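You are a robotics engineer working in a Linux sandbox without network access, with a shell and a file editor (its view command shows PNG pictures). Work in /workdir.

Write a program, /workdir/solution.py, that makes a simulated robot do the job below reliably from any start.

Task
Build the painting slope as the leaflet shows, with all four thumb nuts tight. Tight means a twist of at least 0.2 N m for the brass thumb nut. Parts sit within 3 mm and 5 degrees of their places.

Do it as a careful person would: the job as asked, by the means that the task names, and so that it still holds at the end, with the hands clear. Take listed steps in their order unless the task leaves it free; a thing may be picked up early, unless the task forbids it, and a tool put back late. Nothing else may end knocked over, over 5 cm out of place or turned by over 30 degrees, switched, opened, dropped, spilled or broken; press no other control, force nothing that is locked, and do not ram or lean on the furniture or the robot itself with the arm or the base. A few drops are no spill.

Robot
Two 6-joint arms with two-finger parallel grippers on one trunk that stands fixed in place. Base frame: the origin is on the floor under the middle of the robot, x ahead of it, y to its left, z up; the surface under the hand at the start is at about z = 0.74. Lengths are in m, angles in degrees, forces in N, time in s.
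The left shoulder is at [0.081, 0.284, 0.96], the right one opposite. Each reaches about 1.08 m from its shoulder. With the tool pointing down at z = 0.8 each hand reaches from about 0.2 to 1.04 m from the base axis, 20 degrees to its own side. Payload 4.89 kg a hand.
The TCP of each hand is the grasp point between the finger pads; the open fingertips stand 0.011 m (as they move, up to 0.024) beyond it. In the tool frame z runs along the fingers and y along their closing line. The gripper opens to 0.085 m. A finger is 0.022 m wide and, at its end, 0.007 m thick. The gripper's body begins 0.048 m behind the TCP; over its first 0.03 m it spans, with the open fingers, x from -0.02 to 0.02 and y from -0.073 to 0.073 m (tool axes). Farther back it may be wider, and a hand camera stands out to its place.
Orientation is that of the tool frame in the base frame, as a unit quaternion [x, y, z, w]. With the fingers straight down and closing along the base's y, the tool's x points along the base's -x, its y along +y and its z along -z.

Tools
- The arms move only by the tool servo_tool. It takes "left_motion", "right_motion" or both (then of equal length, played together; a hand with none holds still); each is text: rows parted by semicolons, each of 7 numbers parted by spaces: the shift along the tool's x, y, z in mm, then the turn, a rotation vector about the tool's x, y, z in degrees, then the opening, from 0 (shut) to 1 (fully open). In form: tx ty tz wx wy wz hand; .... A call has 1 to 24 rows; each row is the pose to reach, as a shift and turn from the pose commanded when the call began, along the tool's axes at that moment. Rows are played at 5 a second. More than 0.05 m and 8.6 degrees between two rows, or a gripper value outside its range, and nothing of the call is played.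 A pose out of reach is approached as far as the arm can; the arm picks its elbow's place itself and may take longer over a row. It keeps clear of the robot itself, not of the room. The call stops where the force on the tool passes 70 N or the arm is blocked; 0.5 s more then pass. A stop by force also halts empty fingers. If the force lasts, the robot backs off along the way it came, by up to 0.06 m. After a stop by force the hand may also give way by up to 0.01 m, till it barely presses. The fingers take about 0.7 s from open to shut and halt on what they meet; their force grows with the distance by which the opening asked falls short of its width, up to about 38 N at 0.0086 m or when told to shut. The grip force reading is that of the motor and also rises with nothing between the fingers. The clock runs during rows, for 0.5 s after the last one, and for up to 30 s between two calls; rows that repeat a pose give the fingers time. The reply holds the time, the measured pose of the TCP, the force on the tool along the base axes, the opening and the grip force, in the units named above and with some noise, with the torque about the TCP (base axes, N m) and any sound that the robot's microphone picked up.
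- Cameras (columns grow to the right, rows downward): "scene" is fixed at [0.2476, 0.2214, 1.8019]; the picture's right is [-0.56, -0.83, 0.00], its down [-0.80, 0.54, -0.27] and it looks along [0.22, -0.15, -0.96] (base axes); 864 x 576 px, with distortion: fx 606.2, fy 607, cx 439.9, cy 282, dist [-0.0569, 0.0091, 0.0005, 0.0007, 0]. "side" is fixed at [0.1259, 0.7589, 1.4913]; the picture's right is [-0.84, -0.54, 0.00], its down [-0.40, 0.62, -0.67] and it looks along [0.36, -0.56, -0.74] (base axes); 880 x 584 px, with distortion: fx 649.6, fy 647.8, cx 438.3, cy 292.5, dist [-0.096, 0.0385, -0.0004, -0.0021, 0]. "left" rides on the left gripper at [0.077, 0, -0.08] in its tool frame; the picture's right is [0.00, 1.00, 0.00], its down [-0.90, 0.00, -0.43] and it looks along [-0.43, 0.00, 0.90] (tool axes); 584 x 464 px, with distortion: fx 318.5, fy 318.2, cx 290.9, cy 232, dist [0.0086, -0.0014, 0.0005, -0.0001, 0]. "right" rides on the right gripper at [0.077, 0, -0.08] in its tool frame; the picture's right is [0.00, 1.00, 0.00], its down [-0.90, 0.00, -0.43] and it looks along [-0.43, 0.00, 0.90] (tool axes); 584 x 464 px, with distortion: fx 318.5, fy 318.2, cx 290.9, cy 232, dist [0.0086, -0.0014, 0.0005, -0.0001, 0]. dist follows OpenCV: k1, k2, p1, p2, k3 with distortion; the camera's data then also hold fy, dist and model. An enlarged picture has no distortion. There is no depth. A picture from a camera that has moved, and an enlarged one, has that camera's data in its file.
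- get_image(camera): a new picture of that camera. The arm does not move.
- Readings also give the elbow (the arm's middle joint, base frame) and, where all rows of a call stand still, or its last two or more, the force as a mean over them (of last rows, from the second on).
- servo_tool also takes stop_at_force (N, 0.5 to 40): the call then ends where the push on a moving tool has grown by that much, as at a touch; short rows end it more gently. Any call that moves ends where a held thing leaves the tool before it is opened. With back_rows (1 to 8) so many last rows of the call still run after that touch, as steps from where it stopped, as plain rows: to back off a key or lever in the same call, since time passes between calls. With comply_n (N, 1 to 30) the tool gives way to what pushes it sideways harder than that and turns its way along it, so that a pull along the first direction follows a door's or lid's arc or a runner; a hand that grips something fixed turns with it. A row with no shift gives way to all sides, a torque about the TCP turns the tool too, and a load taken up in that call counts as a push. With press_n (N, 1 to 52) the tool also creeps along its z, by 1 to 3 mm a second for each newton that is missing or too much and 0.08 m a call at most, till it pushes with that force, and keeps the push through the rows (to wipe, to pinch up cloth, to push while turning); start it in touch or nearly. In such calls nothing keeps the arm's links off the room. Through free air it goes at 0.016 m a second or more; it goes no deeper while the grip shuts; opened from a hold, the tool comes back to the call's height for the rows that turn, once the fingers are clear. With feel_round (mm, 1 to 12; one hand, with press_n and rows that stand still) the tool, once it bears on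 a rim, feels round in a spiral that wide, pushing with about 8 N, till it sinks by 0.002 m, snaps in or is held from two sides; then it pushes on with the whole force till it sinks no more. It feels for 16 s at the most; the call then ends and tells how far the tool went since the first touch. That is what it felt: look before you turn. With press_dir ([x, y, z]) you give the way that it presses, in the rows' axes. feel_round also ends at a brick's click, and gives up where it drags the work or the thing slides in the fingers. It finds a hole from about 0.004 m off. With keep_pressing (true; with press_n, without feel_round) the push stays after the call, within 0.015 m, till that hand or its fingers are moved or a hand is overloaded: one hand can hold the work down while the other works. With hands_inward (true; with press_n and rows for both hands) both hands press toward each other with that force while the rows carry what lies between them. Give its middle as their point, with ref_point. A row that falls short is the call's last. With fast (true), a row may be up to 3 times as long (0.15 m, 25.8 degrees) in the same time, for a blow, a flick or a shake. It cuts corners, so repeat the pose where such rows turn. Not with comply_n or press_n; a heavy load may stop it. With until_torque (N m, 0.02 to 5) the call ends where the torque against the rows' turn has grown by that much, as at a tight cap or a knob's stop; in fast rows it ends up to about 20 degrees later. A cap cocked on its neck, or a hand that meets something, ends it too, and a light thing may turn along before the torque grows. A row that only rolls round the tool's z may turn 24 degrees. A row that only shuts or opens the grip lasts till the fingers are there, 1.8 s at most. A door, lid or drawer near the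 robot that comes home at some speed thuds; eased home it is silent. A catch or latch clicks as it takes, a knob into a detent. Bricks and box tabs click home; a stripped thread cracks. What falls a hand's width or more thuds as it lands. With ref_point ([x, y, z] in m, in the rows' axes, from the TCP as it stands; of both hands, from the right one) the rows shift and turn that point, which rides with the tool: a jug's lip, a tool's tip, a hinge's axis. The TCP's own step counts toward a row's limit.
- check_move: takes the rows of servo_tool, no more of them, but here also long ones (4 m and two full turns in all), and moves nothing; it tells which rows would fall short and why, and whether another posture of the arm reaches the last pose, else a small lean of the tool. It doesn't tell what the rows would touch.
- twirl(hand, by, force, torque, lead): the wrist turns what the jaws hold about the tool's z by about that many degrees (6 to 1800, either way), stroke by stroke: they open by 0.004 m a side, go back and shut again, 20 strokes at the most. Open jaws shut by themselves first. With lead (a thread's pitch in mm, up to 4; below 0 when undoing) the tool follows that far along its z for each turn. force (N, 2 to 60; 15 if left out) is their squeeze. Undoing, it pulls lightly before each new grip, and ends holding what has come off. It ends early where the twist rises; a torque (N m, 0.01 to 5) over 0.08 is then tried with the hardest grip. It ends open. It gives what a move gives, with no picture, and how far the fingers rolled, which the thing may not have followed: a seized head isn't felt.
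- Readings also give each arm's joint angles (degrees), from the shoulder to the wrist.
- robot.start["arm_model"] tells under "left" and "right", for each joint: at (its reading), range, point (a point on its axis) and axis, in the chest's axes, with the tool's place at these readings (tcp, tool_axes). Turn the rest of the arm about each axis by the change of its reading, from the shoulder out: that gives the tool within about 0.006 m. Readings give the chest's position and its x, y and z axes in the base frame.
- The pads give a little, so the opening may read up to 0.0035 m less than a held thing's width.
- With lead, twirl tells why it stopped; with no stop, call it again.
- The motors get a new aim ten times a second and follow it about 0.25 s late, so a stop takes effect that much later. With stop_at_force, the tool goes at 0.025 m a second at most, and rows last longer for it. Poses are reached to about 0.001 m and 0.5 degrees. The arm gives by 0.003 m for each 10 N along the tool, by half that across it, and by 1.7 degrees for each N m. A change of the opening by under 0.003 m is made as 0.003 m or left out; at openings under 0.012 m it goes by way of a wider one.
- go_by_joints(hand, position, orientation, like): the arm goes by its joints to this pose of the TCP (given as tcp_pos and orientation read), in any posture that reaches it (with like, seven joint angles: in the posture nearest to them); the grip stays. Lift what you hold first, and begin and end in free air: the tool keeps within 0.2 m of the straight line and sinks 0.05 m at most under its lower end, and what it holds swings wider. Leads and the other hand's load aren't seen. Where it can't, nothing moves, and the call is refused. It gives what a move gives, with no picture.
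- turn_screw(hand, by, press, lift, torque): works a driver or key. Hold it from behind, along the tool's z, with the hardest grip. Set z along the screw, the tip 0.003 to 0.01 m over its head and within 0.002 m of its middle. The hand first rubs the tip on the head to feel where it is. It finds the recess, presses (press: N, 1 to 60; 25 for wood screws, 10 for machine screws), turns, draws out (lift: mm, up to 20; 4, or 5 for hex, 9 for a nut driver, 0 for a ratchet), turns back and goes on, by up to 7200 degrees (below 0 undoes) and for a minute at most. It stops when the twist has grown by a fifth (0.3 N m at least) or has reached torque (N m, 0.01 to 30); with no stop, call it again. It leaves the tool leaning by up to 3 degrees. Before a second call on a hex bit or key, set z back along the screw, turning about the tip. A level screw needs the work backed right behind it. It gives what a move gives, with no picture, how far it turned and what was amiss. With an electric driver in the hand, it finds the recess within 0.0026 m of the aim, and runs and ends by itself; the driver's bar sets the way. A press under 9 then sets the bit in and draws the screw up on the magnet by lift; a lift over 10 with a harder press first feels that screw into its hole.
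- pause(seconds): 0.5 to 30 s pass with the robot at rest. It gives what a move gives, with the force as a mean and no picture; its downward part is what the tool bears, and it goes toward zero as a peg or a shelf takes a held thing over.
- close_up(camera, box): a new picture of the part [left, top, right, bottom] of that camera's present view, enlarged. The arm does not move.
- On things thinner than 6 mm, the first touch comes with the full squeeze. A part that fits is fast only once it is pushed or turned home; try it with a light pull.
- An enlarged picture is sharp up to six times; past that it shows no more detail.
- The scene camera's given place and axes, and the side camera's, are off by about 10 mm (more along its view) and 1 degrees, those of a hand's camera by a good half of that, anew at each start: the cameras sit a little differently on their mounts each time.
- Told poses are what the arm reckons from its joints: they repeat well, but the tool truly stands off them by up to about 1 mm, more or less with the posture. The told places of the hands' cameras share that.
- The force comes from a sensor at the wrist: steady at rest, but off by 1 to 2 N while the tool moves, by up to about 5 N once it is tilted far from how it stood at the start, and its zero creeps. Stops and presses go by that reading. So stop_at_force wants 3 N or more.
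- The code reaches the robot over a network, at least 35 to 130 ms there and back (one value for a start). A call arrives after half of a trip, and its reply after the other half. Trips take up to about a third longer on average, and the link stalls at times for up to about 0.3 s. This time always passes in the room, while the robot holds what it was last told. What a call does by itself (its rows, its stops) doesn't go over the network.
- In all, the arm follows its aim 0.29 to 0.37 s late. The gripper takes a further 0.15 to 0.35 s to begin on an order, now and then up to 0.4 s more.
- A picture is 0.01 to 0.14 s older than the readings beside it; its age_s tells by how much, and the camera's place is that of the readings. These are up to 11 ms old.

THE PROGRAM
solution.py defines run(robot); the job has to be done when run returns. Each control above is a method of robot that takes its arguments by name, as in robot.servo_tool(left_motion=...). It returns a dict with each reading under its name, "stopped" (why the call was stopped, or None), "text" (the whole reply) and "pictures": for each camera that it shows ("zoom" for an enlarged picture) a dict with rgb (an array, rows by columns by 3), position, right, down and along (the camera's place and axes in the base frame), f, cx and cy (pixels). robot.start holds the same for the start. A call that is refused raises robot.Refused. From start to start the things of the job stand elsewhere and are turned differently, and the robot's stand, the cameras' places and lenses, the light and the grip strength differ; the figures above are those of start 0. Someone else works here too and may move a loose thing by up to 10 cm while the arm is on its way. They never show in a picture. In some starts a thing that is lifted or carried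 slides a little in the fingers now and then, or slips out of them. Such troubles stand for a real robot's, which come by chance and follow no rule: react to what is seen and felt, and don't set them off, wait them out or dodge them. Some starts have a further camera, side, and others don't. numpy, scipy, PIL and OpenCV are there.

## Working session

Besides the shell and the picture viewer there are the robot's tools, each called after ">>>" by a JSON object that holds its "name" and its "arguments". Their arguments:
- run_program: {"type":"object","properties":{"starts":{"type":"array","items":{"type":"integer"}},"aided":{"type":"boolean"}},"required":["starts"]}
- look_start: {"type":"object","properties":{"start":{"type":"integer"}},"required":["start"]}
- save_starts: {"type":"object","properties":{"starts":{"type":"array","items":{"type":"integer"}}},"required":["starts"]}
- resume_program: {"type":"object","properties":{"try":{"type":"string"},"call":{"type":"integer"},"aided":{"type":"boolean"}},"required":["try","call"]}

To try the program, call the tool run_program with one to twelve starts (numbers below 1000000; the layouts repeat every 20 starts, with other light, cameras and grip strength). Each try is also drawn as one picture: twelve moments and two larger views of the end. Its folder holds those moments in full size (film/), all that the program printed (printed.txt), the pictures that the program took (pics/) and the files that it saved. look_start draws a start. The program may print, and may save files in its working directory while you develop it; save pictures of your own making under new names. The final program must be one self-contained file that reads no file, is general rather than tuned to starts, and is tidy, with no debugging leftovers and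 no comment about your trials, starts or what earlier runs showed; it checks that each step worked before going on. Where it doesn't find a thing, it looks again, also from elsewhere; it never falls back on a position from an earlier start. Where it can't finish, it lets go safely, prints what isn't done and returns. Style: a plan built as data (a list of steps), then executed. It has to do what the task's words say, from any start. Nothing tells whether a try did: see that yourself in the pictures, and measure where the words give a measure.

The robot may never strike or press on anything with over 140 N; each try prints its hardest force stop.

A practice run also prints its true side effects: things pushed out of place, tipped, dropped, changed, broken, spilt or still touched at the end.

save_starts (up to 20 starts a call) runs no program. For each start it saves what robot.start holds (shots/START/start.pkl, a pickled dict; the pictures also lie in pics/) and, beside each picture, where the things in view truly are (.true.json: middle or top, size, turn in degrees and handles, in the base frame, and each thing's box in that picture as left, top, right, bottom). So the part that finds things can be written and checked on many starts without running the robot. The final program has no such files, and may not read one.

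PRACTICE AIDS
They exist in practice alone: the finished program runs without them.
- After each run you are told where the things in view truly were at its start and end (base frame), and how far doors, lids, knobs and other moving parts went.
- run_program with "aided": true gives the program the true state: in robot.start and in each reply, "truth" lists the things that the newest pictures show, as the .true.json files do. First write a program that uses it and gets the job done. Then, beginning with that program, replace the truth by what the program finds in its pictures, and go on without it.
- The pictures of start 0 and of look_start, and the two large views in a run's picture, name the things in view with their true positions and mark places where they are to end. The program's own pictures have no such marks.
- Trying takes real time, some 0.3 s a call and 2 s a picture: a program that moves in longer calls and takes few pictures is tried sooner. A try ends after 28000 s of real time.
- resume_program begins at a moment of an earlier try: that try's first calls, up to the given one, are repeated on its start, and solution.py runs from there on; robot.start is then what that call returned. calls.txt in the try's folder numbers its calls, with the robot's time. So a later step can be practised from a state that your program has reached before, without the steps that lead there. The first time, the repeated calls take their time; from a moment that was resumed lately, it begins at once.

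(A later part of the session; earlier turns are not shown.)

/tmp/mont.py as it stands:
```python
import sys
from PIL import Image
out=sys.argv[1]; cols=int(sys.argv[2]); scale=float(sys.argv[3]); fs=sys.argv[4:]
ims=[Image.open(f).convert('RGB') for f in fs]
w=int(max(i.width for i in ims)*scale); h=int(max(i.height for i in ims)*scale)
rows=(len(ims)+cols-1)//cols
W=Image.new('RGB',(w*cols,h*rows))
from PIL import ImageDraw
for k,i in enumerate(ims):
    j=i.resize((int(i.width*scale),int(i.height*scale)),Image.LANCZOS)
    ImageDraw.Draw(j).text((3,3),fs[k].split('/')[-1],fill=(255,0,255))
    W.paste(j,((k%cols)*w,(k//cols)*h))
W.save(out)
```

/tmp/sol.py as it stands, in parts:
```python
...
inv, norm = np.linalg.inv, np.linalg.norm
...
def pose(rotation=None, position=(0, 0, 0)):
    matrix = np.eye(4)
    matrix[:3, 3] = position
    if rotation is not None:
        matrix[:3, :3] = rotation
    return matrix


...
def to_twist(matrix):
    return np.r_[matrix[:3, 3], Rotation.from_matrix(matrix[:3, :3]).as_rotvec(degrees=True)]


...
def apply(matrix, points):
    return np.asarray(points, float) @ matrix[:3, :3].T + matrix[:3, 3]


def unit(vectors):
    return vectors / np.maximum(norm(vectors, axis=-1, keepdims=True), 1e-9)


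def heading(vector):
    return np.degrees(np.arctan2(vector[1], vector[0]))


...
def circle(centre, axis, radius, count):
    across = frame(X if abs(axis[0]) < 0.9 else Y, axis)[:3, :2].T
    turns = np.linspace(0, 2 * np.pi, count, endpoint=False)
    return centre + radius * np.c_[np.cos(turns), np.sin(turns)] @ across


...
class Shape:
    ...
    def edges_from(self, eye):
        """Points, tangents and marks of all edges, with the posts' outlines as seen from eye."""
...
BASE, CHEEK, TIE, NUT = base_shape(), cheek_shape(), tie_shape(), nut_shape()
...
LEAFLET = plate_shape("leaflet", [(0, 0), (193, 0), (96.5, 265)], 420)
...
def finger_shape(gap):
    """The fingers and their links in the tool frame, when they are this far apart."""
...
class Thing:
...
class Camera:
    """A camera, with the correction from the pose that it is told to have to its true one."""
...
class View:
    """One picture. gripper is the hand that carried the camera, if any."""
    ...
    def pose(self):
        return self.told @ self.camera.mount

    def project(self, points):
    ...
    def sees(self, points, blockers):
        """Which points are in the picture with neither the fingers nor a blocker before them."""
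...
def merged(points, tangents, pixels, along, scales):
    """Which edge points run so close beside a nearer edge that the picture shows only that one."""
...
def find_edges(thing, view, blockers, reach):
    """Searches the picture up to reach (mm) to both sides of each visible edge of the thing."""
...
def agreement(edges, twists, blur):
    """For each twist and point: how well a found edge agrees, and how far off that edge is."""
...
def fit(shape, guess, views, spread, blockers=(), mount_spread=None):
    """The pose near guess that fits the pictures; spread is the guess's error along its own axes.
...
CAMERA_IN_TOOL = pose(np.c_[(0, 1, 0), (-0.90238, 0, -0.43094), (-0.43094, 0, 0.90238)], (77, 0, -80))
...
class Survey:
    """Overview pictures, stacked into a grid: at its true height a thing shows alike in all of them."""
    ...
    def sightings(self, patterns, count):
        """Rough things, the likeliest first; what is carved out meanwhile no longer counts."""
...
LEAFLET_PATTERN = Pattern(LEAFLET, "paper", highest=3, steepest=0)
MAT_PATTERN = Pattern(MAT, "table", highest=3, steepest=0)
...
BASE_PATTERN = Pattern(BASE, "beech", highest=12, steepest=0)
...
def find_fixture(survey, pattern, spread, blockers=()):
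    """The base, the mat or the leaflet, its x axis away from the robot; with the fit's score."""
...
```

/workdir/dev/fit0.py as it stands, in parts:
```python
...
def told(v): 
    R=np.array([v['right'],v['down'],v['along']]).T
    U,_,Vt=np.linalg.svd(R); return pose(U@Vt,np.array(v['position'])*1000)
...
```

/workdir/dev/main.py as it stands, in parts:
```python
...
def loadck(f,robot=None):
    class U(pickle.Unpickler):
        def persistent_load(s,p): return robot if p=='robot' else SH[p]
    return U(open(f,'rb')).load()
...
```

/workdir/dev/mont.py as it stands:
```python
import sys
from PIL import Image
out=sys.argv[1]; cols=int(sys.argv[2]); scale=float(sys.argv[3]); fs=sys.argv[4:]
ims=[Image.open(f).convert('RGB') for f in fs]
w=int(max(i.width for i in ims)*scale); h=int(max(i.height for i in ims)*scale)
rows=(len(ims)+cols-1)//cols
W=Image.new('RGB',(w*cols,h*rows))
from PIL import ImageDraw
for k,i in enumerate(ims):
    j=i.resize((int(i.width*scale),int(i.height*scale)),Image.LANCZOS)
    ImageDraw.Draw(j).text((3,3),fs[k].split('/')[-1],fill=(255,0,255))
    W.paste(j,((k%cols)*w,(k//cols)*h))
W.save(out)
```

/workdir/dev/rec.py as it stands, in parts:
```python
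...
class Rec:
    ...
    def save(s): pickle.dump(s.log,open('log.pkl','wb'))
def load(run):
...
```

```bash
cd /workdir; cut -c1-200 runs/035_start414/out.txt | head -60; python dev/mont.py /tmp/m.png 4 0.6 $(ls runs/035_start414/pics/*.png | grep -v /000_ | head -16)
```

```text
== 0 cheek 1 call 0 lost real 0 cpu 0
calibrated 12 0.95 [-0.3  -8.01  0.17 -0.16 -0.21  0.45] [660.37  98.74 768.18  -0.1   -0.1    0.29]
cheek 1: the right arm has no free way
== 0 cheek 1 call 37 lost real 60 cpu 7
calibrated 12 0.74 [-5.    5.61  9.38  0.37  0.72 -0.12] [659.07  99.68 767.23   0.1   -0.07   0.29]
cheek 1: the pictures of the base do not agree
== 0 cheek 1 call 72 lost real 126 cpu 15
calibrated 12 0.95 [-0.72 -7.89  0.19 -0.14 -0.14  0.47] [660.3   98.68 768.21  -0.02  -0.07   0.3 ]
cheek 1: the right arm has no free way
== 0 cheek 1 call 110 lost real 193 cpu 22
calibrated 12 0.72 [-4.58  5.19  9.32  0.3   0.65 -0.22] [658.94  99.71 767.38   0.06  -0.19   0.38]
cheek 1: the pictures of the base do not agree
== 0 cheek 1 call 145 lost real 246 cpu 28
calibrated 12 0.94 [-0.5  -7.89  0.44 -0.14 -0.18  0.42] [660.35  98.74 767.97  -0.11  -0.09   0.32]
cheek 1: the right arm has no free way
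UNDONE ['cheek 1']
```

View /tmp/m.png

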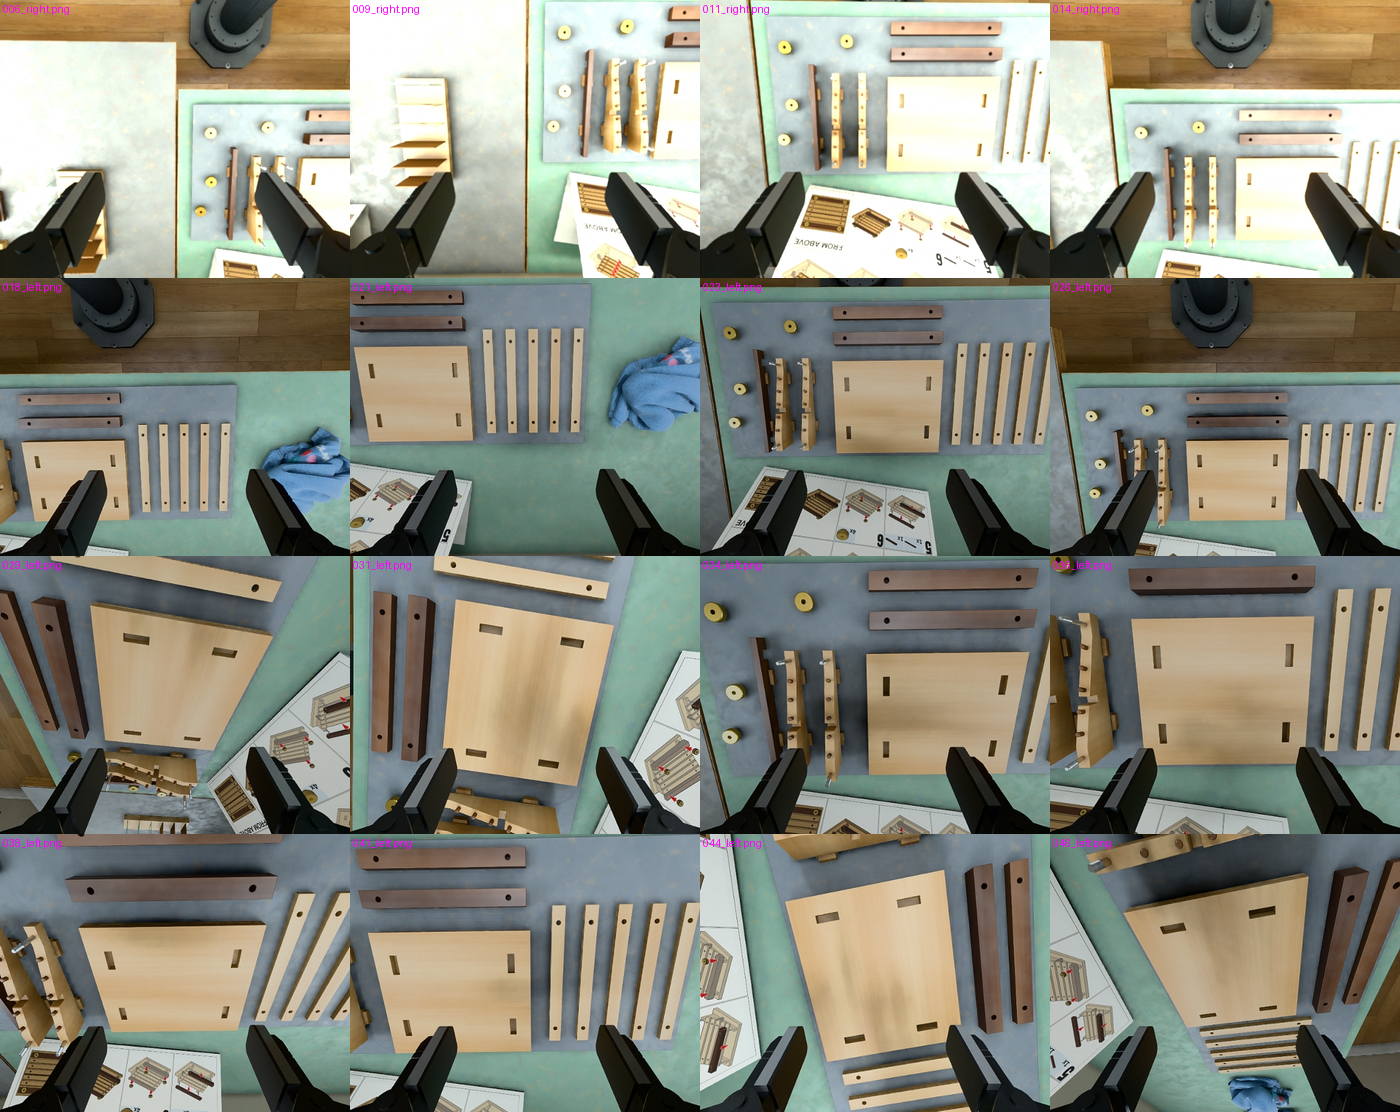

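```bash
cd /workdir; sed -n 1,268p src/d_find.py
```

```text
from c_hand import *  # build: drop


# ---------------------------------------------------------------- finding things

TABLE = 740.0
GRID_CORNER, GRID_STEP, GRID_SIZE = np.array([250, -600, TABLE]), np.array([2.5, 2.5, 4]), (320, 520, 32)
MATERIALS = ("beech", "walnut", "brass", "table", "paper")
BATCH = 5000                     # places that are worked on at once, to spare memory


def ramp(values, zero, one):
    return np.clip((values - zero) / (one - zero), 0, 1)


def astray(mat, places):
    """0 for places on or near the mat, up to 1 for those well off it, where other things stand."""
    return ramp(mat.clearance(np.c_[places[:, :2], np.full(len(places), TABLE)]), 40, 90) if mat else 0


def materials(rgb):
    """How much each pixel looks like each of MATERIALS; colours are taken against the grey ones."""
    red, green, blue = np.moveaxis(np.log(rgb + 8), -1, 0)
    tones = np.dstack([red - green + 0.05, green - blue + 0.05, green - 4.85])
    grey = (abs(tones) < (0.12, 0.15, 0.4)).all(axis=-1)
    red, yellow, light = np.moveaxis(tones - (np.median(tones[grey], axis=0) if grey.any() else 0), -1, 0)
    hue = red / np.sqrt(np.maximum(yellow, 0.02))
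    golden = ramp(yellow, 0.13, 0.2) * ramp(red, -0.04, 0.01)
    return np.dstack([golden * ramp(hue, 0.6, 0.52) * ramp(light, -0.8, -0.45),
                      ramp(red, 0.05, 0.11) * ramp(hue, 0.5, 0.56),
                      golden * ramp(hue, 0.38, 0.31),
                      ramp(red - yellow, -0.1, -0.2) * ramp(red, 0, -0.05),
                      ramp(light, 0.05, 0.2) * ramp(red + yellow, 0.02, 0.08) * ramp(yellow, 0.2, 0.14)])


def known_edges(view, things):
    """Where the top view shows edges of these things."""
    mask, eye = np.zeros(2 * np.array(GRID_SIZE[:2]), np.uint8), view.pose[:3, 3]
    for thing in things:
        points, tangents, _ = thing.shape.edges_from(apply(inv(thing.pose), eye))
        seen = view.sees(apply(thing.pose, points), things)
        rays = apply(thing.pose, points[seen, None] + tangents[seen, None] * [[-3], [3]]) - eye
        ends = (eye + rays * (TABLE - eye[2]) / rays[..., 2:] - GRID_CORNER) * 2 / GRID_STEP
        cv2.polylines(mask, ends[..., 1::-1].round().astype(np.int32), False, 1, 3)
    return mask


def top_view(view, known, table):
    """The picture laid on the table's plane at twice the grid's fineness: weight, new edges, materials.

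    The layers are bytes; edges are shifted up by half their range.
    """
    first_row = GRID_CORNER + np.outer(np.arange(2 * GRID_SIZE[1]), Y) * GRID_STEP / 2
    rows = np.outer(np.arange(2 * GRID_SIZE[0]), X) * GRID_STEP / 2
    pixels = np.array([view.project(first_row + row).astype(np.float32) for row in rows])
    points = first_row[::4] + rows[::4, None]
    leaflet = [thing for thing in known if thing.shape is LEAFLET]       # its drawings look like parts
    seen = view.sees(points.reshape(-1, 3), leaflet).reshape(points.shape[:2])
    seen = cv2.erode(np.kron(seen, np.ones((4, 4), np.float32)), np.ones((9, 9))) * table
    stuff = cv2.remap(materials(view.smooth / np.float32(256)), pixels, None, cv2.INTER_LINEAR)
    slope = steepness = 0
    for tone in (*cv2.split(np.log(view.colours(pixels) + 20)), 0.3 * stuff[..., MATERIALS.index("table")]):
        square = (np.gradient(tone, axis=0) + 1j * np.gradient(tone, axis=1)) ** 2
        slope, steepness = slope + square, steepness + abs(square)
    edge = -slope / (steepness + 0.06 ** 2) * (1 - known_edges(view, known))
    return np.dstack([cv2.convertScaleAbs(cv2.GaussianBlur(layer * seen, (0, 0), 1.0), alpha=254)
                      for layer in (1, (1 + edge.real) / 2, (1 + edge.imag) / 2, *np.moveaxis(stuff, -1, 0))])


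class Pattern:
    """What shows from above of a shape that rests in one way: level edges, and points inside it."""

    def __init__(self, shape, material, roll=0, highest=105, steepest=40):
        self.shape, self.material = shape, MATERIALS.index(material)
        self.highest, self.steepest = TABLE + highest, steepest
        turned = spin(X, roll) @ shift(*-shape.middle)
        self.rest = shift(z=-apply(turned, shape.corners)[:, 2].min()) @ turned
        eye = apply(inv(self.rest), (0, 0, 5000))
        points, tangents, _ = shape.edges_from(eye)
        shown = ~shape.hides(eye, points, grow=-0.02)
        points, tangents = apply(self.rest, points), tangents @ self.rest[:3, :3].T
        shown &= (abs(tangents[:, 2]) < 0.5) & (points[:, 2] < 110)
        shown[shown] = [points[i, 2] > points[shown][near, 2].max() - 1 for i, near in zip(
            np.flatnonzero(shown), cKDTree(points[shown, :2]).query_ball_point(points[shown, :2], 1))]
        some = np.random.default_rng(0).permutation(np.flatnonzero(shown))[:80]
        self.points, self.directions = points[some], (unit(tangents[some, :2]) @ (1, 1j)) ** 2
        inner = apply(self.rest, shape.inner)
        self.inner = inner[inner[:, 2] < 110][:40]


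class Survey:
    """Overview pictures, stacked into a grid: at its true height a thing shows alike in all of them."""

    def __init__(self, views, seed, known=(), table=1):
        self.views, self.random = views, np.random.default_rng(seed)
        self.mat = next((thing for thing in known if thing.shape is MAT), None)
        self.edges = np.zeros(GRID_SIZE, np.complex64)
        self.stuff = np.zeros((*GRID_SIZE, len(MATERIALS)), np.uint8)
        tops = [top_view(view, known, table) for view in views]
        for level in range(GRID_SIZE[2]):
            total = np.zeros((*GRID_SIZE[:2], 3 + len(MATERIALS)), np.float32)
            for view, top in zip(views, tops):
                x, y, z = (view.pose[:3, 3] - GRID_CORNER) / GRID_STEP
                scale = z / (z - level)
                warp = 2 * np.array([[scale, 0, y * (1 - scale)], [0, scale, x * (1 - scale)]])
                total += cv2.warpAffine(top, warp, GRID_SIZE[1::-1], flags=cv2.INTER_LINEAR | cv2.WARP_INVERSE_MAP)
            total /= np.maximum(total[..., :1], 254)
            self.edges[:, :, level] = 2 * (total[..., 1] + 1j * total[..., 2]) - (1 + 1j) * total[..., 0]
            self.stuff[1:-1, 1:-1, level] = 255 * np.clip(total[1:-1, 1:-1, 3:], 0, 1)

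    @staticmethod
    def moved(points, places):
        """The x, y and z of the points at each place; a place is x, y, z, heading and rise."""
        x, y, z, turn, rise = places.T[..., None].astype(np.float32)
        along, across, up = np.moveaxis(points, -1, 0).astype(np.float32)
        raised = (along + 1j * up) * np.exp(1j * np.radians(rise))
        flat = (raised.real + 1j * across) * np.exp(1j * np.radians(turn))
        return x + flat.real, y + flat.imag, z + raised.imag

    def cells(self, points, places):
        axes = zip(self.moved(points, places), GRID_CORNER.tolist(), GRID_STEP.tolist(), GRID_SIZE)
        return tuple(np.clip(((values - corner) / step + 0.5).astype(np.int16), 0, size - 1)
                     for values, corner, step, size in axes)

    def filled(self, points, material, places):
        return self.stuff[..., material][self.cells(points, places)].mean(axis=1) / 255

    def score(self, pattern, places):
        if len(places) > BATCH:
            return np.concatenate([self.score(pattern, part) for part in np.array_split(places, 2)])
        expected = pattern.directions * np.exp(2j * np.radians(places[:, 3:4]))
        edges = (self.edges[self.cells(pattern.points, places)] * expected.conj()).real.mean(axis=1)
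        usual = (1 - 0.15 * ramp(places[:, 2], TABLE + 10, TABLE + 20) - 0.1 * ramp(abs(places[:, 4]), 0, 4)
                 - 0.4 * astray(self.mat, places))
        return self.filled(pattern.inner, pattern.material, places) * (edges + 0.1) * usual

    def rises(self, cells, headings):
        """For cells on edges that run at these headings: how steeply each edge seems to climb."""
        ways = np.exp(1j * np.radians(headings))
        runs = self.random.choice((-1, 1), len(ways)) * self.random.uniform(30, 100, len(ways))
        further = cells[:, :2] + np.c_[(runs * ways).real, (runs * ways).imag] / GRID_STEP[:2]
        x, y = np.clip(further.round().astype(int), 0, np.array(GRID_SIZE[:2]) - 1).T
        levels = (self.edges[x, y] * ways[:, None].conj() ** 2).real.argmax(axis=1)
        return np.degrees(np.arctan((levels - cells[:, 2]) * GRID_STEP[2] / runs))

    def draws(self, pattern, cells):
        """Random places at which an edge of the pattern lies on these cells' edges; every other one is level."""
        random, places = self.random, np.zeros((len(cells), 5))
        which = random.integers(len(pattern.points), size=len(cells))
        turns = np.angle(self.edges[tuple(cells.T)] / pattern.directions[which], deg=True) / 2
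        places[:, 3] = turns + random.choice((0, 180), len(cells))
        places[::2, 4] = self.rises(cells[::2], places[::2, 3]).clip(-pattern.steepest, pattern.steepest)
        places[:, :3] = GRID_CORNER + cells * GRID_STEP - np.hstack(self.moved(pattern.points[which, None], places))
        lowest = places[:, 2] - abs(np.sin(np.radians(places[:, 4]))) * abs(pattern.points[:, 0]).max()
        places = places[(lowest > TABLE - 6) & (places[:, 2] < pattern.highest + 3)]
        return places[self.filled(random.choice(pattern.inner, (len(places), 6)), pattern.material, places) > 0.3]

    def edge_cells(self, material, batches=30):
        """Batches of random cells, most of them on sharp edges of things of the material."""
        sharp = np.array([abs(row) > 0.15 for row in self.edges])
        sharp[0, 0] = True
        chances = (abs(self.edges[sharp]) - 0.15) ** 2 * (self.stuff[..., material][sharp] / 255 + 0.01)
        cells = self.random.choice(np.flatnonzero(sharp), (batches, BATCH), p=chances / chances.sum())
        return np.stack(np.unravel_index(cells, GRID_SIZE), axis=-1)

    def search(self, pattern, count):
        """The places where the pattern fits best, by random draws that then climb."""
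        random, size = self.random, abs(pattern.points[:, :2]).max()
        places = np.concatenate([self.draws(pattern, cells) for cells in self.edge_cells(pattern.material)])
        for keep, rounds, step in ((1200, 2, 6), (400, 4, 5), (150, 8, 4), (3 * count, 12, 3)):
            places = self.best(pattern, places, keep, 60 / step)
            for _ in range(rounds):
                moves = random.normal(size=(len(places), 20, 5)) * (size / 15, 1, 1, np.degrees(1 / size), 0.4)
                moves *= step * random.choice((0, 0, 0.3, 1), moves.shape)
                flat = (moves[..., :2] @ (1, 1j)) * np.exp(1j * np.radians(places[:, 3:4]))
                moves[..., 0], moves[..., 1], moves[:, 0] = flat.real, flat.imag, 0
                tries = places[:, None] + moves
                tries[..., 2] = np.clip(tries[..., 2], TABLE - 3, pattern.highest)
                scores = self.score(pattern, tries.reshape(-1, 5)).reshape(len(places), 20)
                places = tries[np.arange(len(places)), scores.argmax(axis=1)]
        return self.best(pattern, places, count, 14)

    def best(self, pattern, places, count, apart_by):
        """The best places, no two of which lie near each other and rise alike."""
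        places = places[np.argsort(-self.score(pattern, places))][:20 * count]
        climbs = 2 * places[:, 4] * np.exp(1j * np.radians(places[:, 3]))
        keys = np.c_[places[:, :2], climbs.real, climbs.imag]
        tree, taken, kept = cKDTree(keys), np.zeros(len(places), bool), []
        for index, key in enumerate(keys):
            if not taken[index] and len(kept) < count:
                kept.append(index)
                taken[tree.query_ball_point(key, apart_by)] = True
        return places[kept]

    def carve(self, thing):
        """Takes a thing that has been found out of the grid."""
        cells = (thing.surface - GRID_CORNER) / GRID_STEP
        low, high = np.clip([cells.min(axis=0) - 2, cells.max(axis=0) + 3], 0, GRID_SIZE).astype(int)
        for level in range(low[2], high[2]):
            cells = np.mgrid[low[0]:high[0], low[1]:high[1], level:level + 1].reshape(3, -1)
            inside = thing.clearance(GRID_CORNER + cells.T * GRID_STEP) < 2
            self.stuff[tuple(cells[:, inside])] = 0

    def table_top(self, mat):
        """A mask for top views that leaves out the floor; it reaches a little onto tables that adjoin."""
        bare = (self.stuff[:, :, 0, MATERIALS.index("table")] > 200).astype(np.uint8)
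        _, labels, stats, _ = cv2.connectedComponentsWithStats(bare)
        cells = np.r_[np.argwhere(bare & (stats[labels, cv2.CC_STAT_AREA] > 500)),
                      ((apply(mat.pose, MAT.corners) - GRID_CORNER) / GRID_STEP)[:, :2]]
        aside = (0, 200 / GRID_STEP[1])
        hull = cv2.convexHull((2 * np.r_[cells - aside, cells + aside][:, ::-1]).astype(np.int32))
        return cv2.erode(cv2.fillConvexPoly(np.zeros(2 * np.array(bare.shape), np.uint8), hull, 1), np.ones((3, 3)))

    def clutter(self):
        """Points on low wooden things that have not been carved out, such as the parts' holders."""
        wood = self.stuff[:, :, 4, :2].max(axis=-1) > 215
        return GRID_CORNER + np.c_[np.argwhere(wood), np.full(wood.sum(), 4)] * GRID_STEP

    def sightings(self, patterns, count):
        """Rough things, the likeliest first; what is carved out meanwhile no longer counts."""
        found = [(pattern, place[None]) for pattern in patterns for place in self.search(pattern, count)]
        while found:
            scores = [self.score(*sighting)[0] for sighting in found]
            pattern, ((*position, turn, rise),) = found.pop(np.argmax(scores))
            if max(scores) > 0.08:
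                yield Thing(pattern.shape, shift(*position) @ spin(Z, turn) @ spin(Y, -rise) @ pattern.rest)


LEAFLET_PATTERN = Pattern(LEAFLET, "paper", highest=3, steepest=0)
MAT_PATTERN = Pattern(MAT, "table", highest=3, steepest=0)
MAT_PATTERN.inner = MAT_PATTERN.points * (1.08, 1.04, 0)      # it is known by the bare table round it
BASE_PATTERN = Pattern(BASE, "beech", highest=12, steepest=0)
FAMILIES = {                     # parts that look alike from afar, and the ways that they rest
    (CHEEK,): [Pattern(CHEEK, "beech", roll, highest=70) for roll in (0, 90, -90)],
    (SLAT,): [Pattern(SLAT, "beech", roll) for roll in (0, 90)],
    (TIE, RAIL, LEDGE): [Pattern(RAIL, "walnut"), Pattern(LEDGE, "walnut"),
                         *(Pattern(TIE, "walnut", roll) for roll in (0, 90))],
    (NUT,): [Pattern(NUT, "brass", roll, steepest=0) for roll in (0, 90)],
}
SURE, GOOD, LIKELY = 0.7, 0.55, 0.45       # merits of a fit


def family_of(shape):
    return next(family for family in FAMILIES if shape in family)


def postures(rough, shape, fine):
    """Turns in which a part may lie that was seen roughly; fine adds more that lean on something."""
    if shape is CHEEK:
        return [rough.pose, rough.pose @ spin(Z, 180)]
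    if shape is NUT:
        leaning = [(turn, lean) for turn in range(0, 360, 60) for lean in (90, 35, 145)[:1 + 2 * fine]]
        leaning += [(turn, 90) for turn in range(30, 360, 60)] * fine
        return [spin(Z, turn) @ spin(X, lean) for turn, lean in [(0, 0), (0, 180)] + leaning]
    along = rough.pose[:3, 0]
    level = frame(along, np.cross(along, np.cross(Z, along)))
    leans = (0, 15, -15, 30, -30, 45) if fine else (0, 25, -25)
    return [level @ spin(X, roll + lean) for lean in leans for roll in range(0, 360 if shape is TIE else 180, 90)]


def variations(thing):
    """Poses near one that fits only in part: a nut tipped each way, a long part slid, pitched or rolled."""
    if thing.shape is NUT:
        return [thing.pose @ spin(Z, turn) @ spin(X, lean) for turn in range(0, 360, 60) for lean in (25, 50)]
    level = unit(np.cross(Z, thing.pose[:3, 0])) @ thing.pose[:3, :3]
    return [thing.pose @ move for way in (1, -1)
            for move in (*(shift(way * slide) for slide in (7, 18, 30)), spin(level, way * 3), spin(X, way * 15))]
```

```bash
cd /workdir; sed -n 269,370p src/d_find.py; cat > /tmp/t_414.py <<'E'
import sys,time,json; sys.path[:0]=['/workdir/dev','/workdir/src']
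from main import *
from f_build import *
import rec
np.set_printoptions(precision=2,suppress=True)
for ck in (37,72,110):
    b,lost,n=loadck('runs/035_start414/ck%d.pkl'%ck); s=b.scene
    print(ck,'leaflet',s.leaflet and (s.leaflet.pose[:3,3],heading(s.leaflet.pose[:3,0])),'mat',s.mat.pose[:3,3],heading(s.mat.pose[:3,0]),[h.aim[:3,3] for h in b.hands])
log=rec.load('runs/035_start414')
print([(q['n'],q['cam'][0]) for q in log][:40])
for q in log[:9]:
    im=q['rgb']; print(q['cam'],im.mean((0,1)),(im>=250).mean((0,1)))
E
python /tmp/t_414.py
```

```text
def ground(mat, points, margin=0.0):
    """The height of the mat or the bare table under the points."""
    local = apply(inv(mat.pose), points)
    return np.where((abs(local[..., :2]) < MAT.corners.max(axis=0)[:2] + margin).all(axis=-1), TABLE + 9, TABLE)


def appraise(guess, views, blockers, mat):
    """The thing as the pictures show it, with a merit up to 1: less if it floats, sinks in or is hidden."""
    spread = {NUT: (2, 2, 2, 10, 10, 1), CHEEK: (3, 2, 3, 2, 1.5, 1)}.get(guess.shape, (2.5, 2, 2, 5, 1.5, 1))
    found = fit(guess.shape, guess.pose, views, spread, blockers)
    thing = Thing(guess.shape, found.pose)
    afloat = min(abs((thing.surface[:, 2] - ground(mat, thing.surface, -2)).min()), 12,
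                 *(max(distance(thing, other), 0) for other in blockers))
    inner = apply(thing.pose, thing.shape.inner)
    inside = np.mean(np.min([inner[:, 2] - ground(mat, inner, -2) + 2,
                             *(other.clearance(inner) for other in blockers)], axis=0) < 0)
    merit = (found.score * (0.8 + 0.2 * found.marks) * ramp(found.count / len(thing.shape.points), 0, 0.4)
             - 0.015 * max(afloat - 2, 0) - 3 * max(inside - 0.04, 0))
    if DEBUG: note('   ', guess.shape.name, angle(found.pose[:3, 2], Z), found.score, found.marks, found.count / len(thing.shape.points), afloat, inside, merit)  # build: drop
    return thing, merit


def recognise(rough, shapes, views, blockers, mat, fine=False):
    """Which of the shapes lies about where the rough thing does, and how; with its merit."""
    guesses = [rough] * (rough.shape in shapes)
    for turns in itertools.zip_longest(*(postures(rough, shape, fine) for shape in shapes)):
        for guess in (Thing(shape, turn) for shape, turn in zip(shapes, turns) if turn is not None):
            lift = rough.surface[:, 2].max() - guess.surface[:, 2].max()
            guesses.append(Thing(guess.shape, shift(*(rough.middle - guess.middle)[:2], lift) @ guess.pose))
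    results = []
    for guess in guesses:
        results.append(appraise(guess, views, blockers, mat))
        if guess.shape is not NUT and results[-1][1] > 0.85:
            break
    for _ in range(3):
        thing, merit = max(results, key=lambda result: result[1])
        if not LIKELY - 0.1 < merit < SURE + 0.05:
            break
        results += [appraise(Thing(thing.shape, near), views, blockers, mat) for near in variations(thing)]
        if max(merit for _, merit in results) < merit + 0.03:
            break
    return max(results, key=lambda result: result[1])


def best_views(thing, views, blockers, count=3):
    """The views that show the most of the thing."""
    def worth(view):
        return view.sees(thing.surface[::3], blockers).mean() / norm(view.pose[:3, 3] - thing.middle)
    return sorted(views, key=worth)[-count:]


def find_parts(survey, wanted, blockers, mat):
    """The likeliest thing for each shape in wanted, as far as the survey shows any; each with its merit."""
    parts = []
    for family, patterns in FAMILIES.items():
        shapes, found = [shape for shape in wanted if shape in family], []
        for rough in itertools.islice(survey.sightings(patterns, len(shapes) + 10), len(shapes) + 9 if shapes else 0):
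            others = [*blockers, *(thing for thing, _ in parts + found)]
            views = best_views(rough, survey.views, others)
            thing, merit = recognise(rough, list(dict.fromkeys(shapes)), views, others, mat)
            merit -= 0.2 * astray(mat, thing.middle[None])[0]
            if DEBUG: note('  cand', thing.shape.name, rough.middle, thing.middle, angle(thing.pose[:3, 2], Z), merit)  # build: drop
            if merit > LIKELY:
                survey.carve(thing)
                found.append((thing, merit))
            if sum(merit > SURE for _, merit in found) == len(shapes):
                break
        parts += sorted(found, key=lambda result: -result[1])[:len(shapes)]
    return parts


def fit_mount(base, views):
    """Corrects how the views' camera sits on its hand, together with the base that they show."""
    camera, tries = views[0].camera, []
    level = shift(*base.pose[:2, 3], TABLE + 27) @ spin(Z, heading(base.pose[:3, 0]))
    for start in np.r_[np.zeros((1, 3)), 6 * np.eye(3), -6 * np.eye(3)]:
        camera.mount = shift(*start)
        found = fit(BASE, level, views, (5, 5, 2, 0.7, 0.7, 1), mount_spread=(4, 4, 6, 0.5, 0.5, 0.5))
        found = fit(BASE, found.pose, views, (2, 2, 2, 0.5, 0.5, 0.5), mount_spread=(2, 2, 2, 0.3, 0.3, 0.3))
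        tries.append((found, camera.mount))
        if found.score > 0.9:
            break
    found, camera.mount = max(tries, key=lambda result: result[0].score)
    return found


def find_fixture(survey, pattern, spread, blockers=()):
    """The base, the mat or the leaflet, its x axis away from the robot; with the fit's score."""
    found = []
    for rough in itertools.islice(survey.sightings([pattern], 8), 3):
        result = fit(rough.shape, rough.pose, survey.views, spread, blockers)
        found.append((result.score, Thing(rough.shape, result.pose)))
    score, thing = max(found, key=lambda pair: pair[0], default=(0, None))
    if thing and thing.pose[0, 0] < 0:
        thing.pose = thing.pose @ shift(*thing.shape.middle) @ spin(Z, 180) @ shift(*-thing.shape.middle)
    return thing, score
DEBUG = 0  # build: drop
np.set_printoptions(precision=2, suppress=True, linewidth=170)  # build: drop
def note(*a): print(*(round(float(x), 2) if isinstance(x, (float, np.floating)) else x for x in a))  # build: drop
37 leaflet (array([ 618.59, -508.88,  739.93]), np.float64(89.94601617339556)) mat [612.59 105.54 750.04] 0.7533303960294581 [array([ 350., -700., 1050.]), array([ 350.,  700., 1050.])]
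72 leaflet (array([ 596.29, -510.11,  740.47]), np.float64(89.45867581504794)) mat [602.21 101.75 753.17] 0.1926352999572272 [array([644.28,   6.56, 931.29]), array([ 350.,  700., 1050.])]
110 leaflet (array([ 596.62, -508.01,  736.57]), np.float64(89.97568678297137)) mat [606.22 105.   747.74] 0.2503055880734864 [array([ 350., -700., 1050.]), array([ 350.,  700., 1050.])]
[(5, 'r'), (7, 'r'), (9, 'r'), (11, 'r'), (14, 'l'), (16, 'l'), (18, 'l'), (20, 'l'), (22, 'l'), (24, 'l'), (26, 'l'), (28, 'l'), (30, 'l'), (32, 'l'), (34, 'l'), (36, 'l'), (41, 'l'), (43, 'l'), (45, 'l'), (47, 'l'), (50, 'r'), (52, 'r'), (54, 'r'), (56, 'r'), (58, 'r'), (60, 'r'), (62, 'r'), (64, 'r'), (66, 'r'), (68, 'r'), (70, 'r'), (72, 'r'), (78, 'r'), (80, 'r'), (82, 'r'), (84, 'r'), (87, 'l'), (89, 'l'), (91, 'l'), (93, 'l')]
right [182.69 179.42 158.5 ] [0.18 0.29 0.12]
right [194.59 197.81 182.71] [0.34 0.44 0.25]
right [195.73 199.92 185.53] [0.29 0.37 0.19]
right [180.15 174.16 150.72] [0.2  0.27 0.12]
left [104.02 107.85  95.92] [0. 0. 0.]
left [112.94 127.08 119.69] [0. 0. 0.]
left [109.81 114.95 106.64] [0. 0. 0.]
left [105.26 103.64  90.3 ] [0. 0. 0.]
left [119.51 117.98 104.67] [0. 0. 0.]
```

>>> {"name": "save_starts", "arguments": {"starts": [500,501,502,503,504,505,506,507,508,509,510,511,512,513,514,515,516,517,518,519]}}

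```text
shots/500: start.pkl, pics/000_scene.true.json, pics/000_right.true.json, pics/000_left.true.json, pics/000_side.true.json
shots/501: start.pkl, pics/000_scene.true.json, pics/000_right.true.json, pics/000_left.true.json, pics/000_side.true.json
shots/502: start.pkl, pics/000_scene.true.json, pics/000_right.true.json, pics/000_left.true.json, pics/000_side.true.json
shots/503: start.pkl, pics/000_scene.true.json, pics/000_right.true.json, pics/000_left.true.json, pics/000_side.true.json
shots/504: start.pkl, pics/000_scene.true.json, pics/000_right.true.json, pics/000_left.true.json, pics/000_side.true.json
shots/505: start.pkl, pics/000_scene.true.json, pics/000_right.true.json, pics/000_left.true.json, pics/000_side.true.json
shots/506: start.pkl, pics/000_scene.true.json, pics/000_right.true.json, pics/000_left.true.json, pics/000_side.true.json
shots/507: start.pkl, pics/000_scene.true.json, pics/000_right.true.json, pics/000_left.true.json, pics/000_side.true.json
shots/508: start.pkl, pics/000_scene.true.json, pics/000_right.true.json, pics/000_left.true.json, pics/000_side.true.json
shots/509: start.pkl, pics/000_scene.true.json, pics/000_right.true.json, pics/000_left.true.json, pics/000_side.true.json
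shots/510: start.pkl, pics/000_scene.true.json, pics/000_right.true.json, pics/000_left.true.json, pics/000_side.true.json
shots/511: start.pkl, pics/000_scene.true.json, pics/000_right.true.json, pics/000_left.true.json, pics/000_side.true.json
shots/512: start.pkl, pics/000_scene.true.json, pics/000_right.true.json, pics/000_left.true.json, pics/000_side.true.json
shots/513: start.pkl, pics/000_scene.true.json, pics/000_right.true.json, pics/000_left.true.json, pics/000_side.true.json
shots/514: start.pkl, pics/000_scene.true.json, pics/000_right.true.json, pics/000_left.true.json, pics/000_side.true.json
shots/515: start.pkl, pics/000_scene.true.json, pics/000_right.true.json, pics/000_left.true.json, pics/000_side.true.json
shots/516: start.pkl, pics/000_scene.true.json, pics/000_right.true.json, pics/000_left.true.json, pics/000_side.true.json
shots/517: start.pkl, pics/000_scene.true.json, pics/000_right.true.json, pics/000_left.true.json, pics/000_side.true.json
shots/518: start.pkl, pics/000_scene.true.json, pics/000_right.true.json, pics/000_left.true.json, pics/000_side.true.json
shots/519: start.pkl, pics/000_scene.true.json, pics/000_right.true.json, pics/000_left.true.json, pics/000_side.true.json
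```

```bash
cd /workdir; cat > /tmp/t_exp.py <<'E'
import glob,re,numpy as np,cv2
R={}
for d in glob.glob('runs/*_start*')+glob.glob('shots/*'):
    s=int(re.findall(r'(\d+)$',d)[0])
    for c in ('left','right','scene','side'):
        f=d+'/pics/000_%s.png'%c
        if (s,c) in R: continue
        im=cv2.imread(f) if glob.glob(f) else None
        if im is not None: R[s,c]=(np.median(im[:280,:,1]),(im[:280].max(2)>=250).mean(),np.percentile(im[:280,:,1],90))
for c in ('left','right'):
    L=sorted((v[0],s,v[1]) for (s,k),v in R.items() if k==c)
    print(c,len(L),'dark',[(s,int(m)) for m,s,_ in L[:8]],'\n  quartiles',np.percentile([l[0] for l in L],[10,25,50,75,90]),'\n  bright',[(s,int(m),round(float(x),2)) for m,s,x in L[-10:]],'\n  clipped',[(s,round(float(x),2)) for m,s,x in sorted(L,key=lambda l:-l[2])[:12]])
E
python /tmp/t_exp.py 2>&1 | grep -v WARN
```

```text
left 116 dark [(338, 108), (307, 112), (14, 116), (215, 122), (111, 123), (414, 124), (407, 126), (327, 127)] 
  quartiles [133.   142.75 153.   167.25 180.  ] 
  bright [(217, 185, 0.23), (516, 185, 0.23), (110, 187, 0.07), (406, 187, 0.28), (104, 190, 0.28), (306, 192, 0.29), (5, 193, 0.31), (309, 196, 0.29), (35, 202, 0.39), (501, 211, 0.25)] 
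  clipped [(35, 0.39), (109, 0.34), (3, 0.33), (5, 0.31), (303, 0.31), (309, 0.29), (306, 0.29), (104, 0.28), (406, 0.28), (400, 0.26), (501, 0.25), (500, 0.23)]
right 116 dark [(215, 106), (9, 108), (35, 109), (324, 112), (505, 112), (21, 113), (508, 113), (406, 114)] 
  quartiles [116.  127.  135.5 145.  155. ] 
  bright [(213, 161, 0.02), (13, 162, 0.13), (114, 163, 0.0), (402, 165, 0.07), (418, 166, 0.09), (2, 167, 0.04), (519, 173, 0.15), (110, 181, 0.1), (321, 189, 0.15), (414, 232, 0.32)] 
  clipped [(414, 0.32), (338, 0.2), (306, 0.18), (509, 0.18), (112, 0.17), (504, 0.16), (408, 0.16), (321, 0.15), (519, 0.15), (335, 0.15), (10, 0.15), (515, 0.14)]
```

```bash
cd /workdir; cat > /tmp/t_414.py <<'E'
import sys,time,json; sys.path[:0]=['/workdir/dev','/workdir/src']
from main import *
from f_build import *
import rec
from PIL import Image
b,lost,n=loadck('runs/035_start414/ck72.pkl'); s=b.scene
log=rec.load('runs/035_start414'); hand=b.hands[0]
ims=[]
for q in log:
    if q['n'] in (58,62,66,70):
        v=View(hand.camera,q); v.gripper=Thing(finger_shape(85),v.told@inv(CAMERA_IN_TOOL))
        f=fit(BASE,s.work.pose,[v],(2,2,2,.5,.5,.5)); th=Thing(BASE,f.pose); print(f.score,to_twist(inv(s.work.pose)@f.pose))
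        eye=v.pose[:3,3]; local,tang,marks=BASE.edges_from(apply(inv(th.pose),eye)); pts=apply(th.pose,local)
        pix=v.project(pts); along=v.project(apply(th.pose,local+.1*tang))-pix; sc=v.focal[0]/norm(pts-eye,axis=1)
        keep=v.sees(pts,[th])&(norm(along,axis=1)>.025*sc); keep[keep]=~merged(local[keep],tang[keep],pix[keep],unit(along)[keep],sc[keep])
        e=find_edges(th,v,[],1.5); w,m=agreement(e,np.zeros(12),0); sh=(w>.03)/(1+(m/(2.2*e.noise))**4)
        im=q['rgb'].copy()
        for p,k,st in zip(pix[keep],sh,e.strengths[:,0]):
            if k<.5: cv2.circle(im,tuple(p.round().astype(int)),2,(255,0,0) if st>0 else (0,0,255),-1)
        ims.append(im)
Image.fromarray(np.vstack([np.hstack(ims[:2]),np.hstack(ims[2:])])).save('/tmp/m.png')
E
python /tmp/t_414.py
```

```text
0.765359194545854 [-1.36  1.17 -1.04  0.06 -0.22  0.03]
0.7944484315794225 [-1.62  0.65 -0.47  0.22  0.02 -0.02]
0.6511513153727856 [-0.98  0.34 -1.92  0.08 -0.   -0.03]
0.8762883815600974 [-1.22  1.2  -0.9   0.25  0.1  -0.01]
```

View /tmp/m.png

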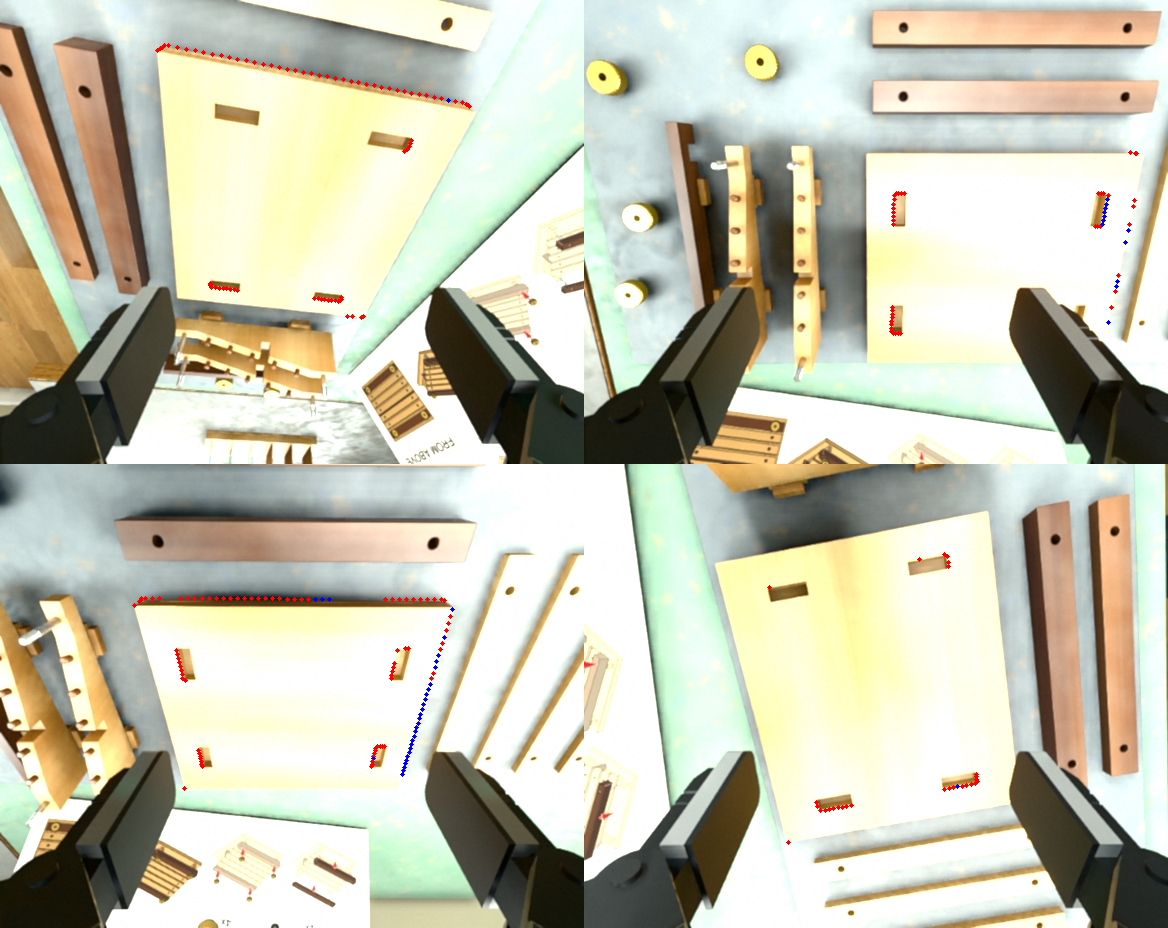

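```bash
cd /workdir; cat > /tmp/t_leaf.py <<'E'
import sys,time,json,glob; sys.path[:0]=['/workdir/dev','/workdir/src']
from main import *
from f_build import *
import rec
def first_views(run,k=0):
    log=rec.load(run); cams={c:Camera(c) for c in('left','right')}; vs=[]
    for q in log[k:k+8]:
        v=View(cams[q['cam']],q); v.gripper=Thing(finger_shape(85),v.told@inv(CAMERA_IN_TOOL)); vs.append(v)
    return vs
if __name__=='__main__':
  for run in sys.argv[1:]:
    sv=Survey(first_views('runs/'+run),1)
    mat=find_fixture(sv, MAT_PATTERN, (2, 2, 2, 0.1, 0.1, 0.3)); print(run,'mat',mat[0].pose[:3,3],mat[1],'base',find_fixture(sv, BASE_PATTERN, (3, 3, 4, 1, 1, 1))[1])
    for r in itertools.islice(sv.sightings([LEAFLET_PATTERN],8),8):
        f=fit(r.shape,r.pose,sv.views,(10, 15, 1, 0.1, 0.1, 2)); print('   ',Thing(LEAFLET,f.pose).middle-mat[0].pose[:3,3],round(heading(f.pose[:3,0])),round(f.score,2),f.count)
E
python /tmp/t_leaf.py 035_start414 035_start410 035_start412; python - <<'E'
import sys,glob; sys.path[:0]=['/workdir/dev','/workdir/src']
from main import *
from f_build import *
L=[]
for d in sorted(glob.glob('/workdir/runs/03[045]_*')+glob.glob('/workdir/runs/028_*')):
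    cks=sorted(glob.glob(d+'/ck*.pkl'),key=lambda f:int(f.split('ck')[-1][:-4]))
    for ck in (cks[1],cks[-1]):
        s=loadck(ck)[0].scene; L.append((d[-3:],*apply(inv(s.mat.pose),s.leaflet.middle)[:2].round().astype(int).tolist(),round(heading(s.leaflet.pose[:3,0]))))
print(sorted(L,key=lambda l:l[1])[:6],sorted(L,key=lambda l:l[1])[-6:],sorted(L,key=lambda l:l[2])[:6],sorted(L,key=lambda l:l[2])[-6:],sep='\n')
E
```

```text
035_start414 mat [612.58 105.79 750.06] 0.5131421267078431 base 0.5020895454846916
    [  21.49 -518.89  125.77] -90 0.44 578
    [  -7.44 -519.8   125.34] -90 0.45 579
    [ -94.02 -520.4   125.43] 90 0.46 558
    [ 152.31 -519.35  124.04] -90 0.39 572
    [ -77.69 -517.96  125.22] 90 0.44 575
    [  30.63 -519.52  125.11] 90 0.41 619
    [  67.67 -515.81  127.42] -90 0.42 606
    [ -47.1  -520.53  125.81] -90 0.46 573
035_start410 mat [662.35 108.98 747.23] 0.5367150134350103 base 0.5644500335906383
    [ 312.93 -104.95  127.01] -4 0.54 591
    [316.4  -47.24 127.51] -4 0.49 507
    [ 312.45 -105.09  127.41] -4 0.54 591
    [315.73 -50.52 128.06] 176 0.47 511
    [ 138.01 -328.7   124.96] -90 0.37 824
    [435.18  -1.09 125.17] 88 0.45 484
    [ 304.22 -216.57  127.88] -4 0.53 532
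    [ 304.2  -216.35  127.93] -4 0.54 532
035_start412 mat [559.61 -37.65 748.35] 0.5038819946617239 base 0.47557050765750347
    [354.06 -47.89 127.43] -177 0.57 601
    [ 378.87 -155.73  117.81] -176 0.39 585
    [354.11 -56.49 127.66] -177 0.57 574
    [351.94 -48.98 126.96] -176 0.58 593
    [357.34 -90.89 120.25] -177 0.41 618
    [349.9   30.32 127.39] -177 0.4 677
    [348.66  59.39 127.31] -178 0.38 713
    [365.79  95.55 116.8 ] -177 0.34 673
[('414', -1, -517, 90), ('327', 308, 4, 4), ('329', 309, 82, 3), ('302', 311, 5, 0), ('302', 311, 5, 0), ('329', 311, 82, 3)]
[('416', 370, -6, 0), ('416', 370, -6, 0), ('316', 371, -6, 0), ('408', 375, 12, 1), ('313', 393, -5, 0), ('313', 393, -5, 0)]
[('414', -1, -517, 90), ('419', 357, -141, 0), ('419', 358, -141, 0), ('326', 333, -131, 7), ('306', 334, -130, 7), ('306', 334, -130, 7)]
[('324', 350, 56, -1), ('324', 349, 57, -1), ('323', 350, 82, 3), ('329', 309, 82, 3), ('329', 311, 82, 3), ('323', 349, 83, 3)]
```

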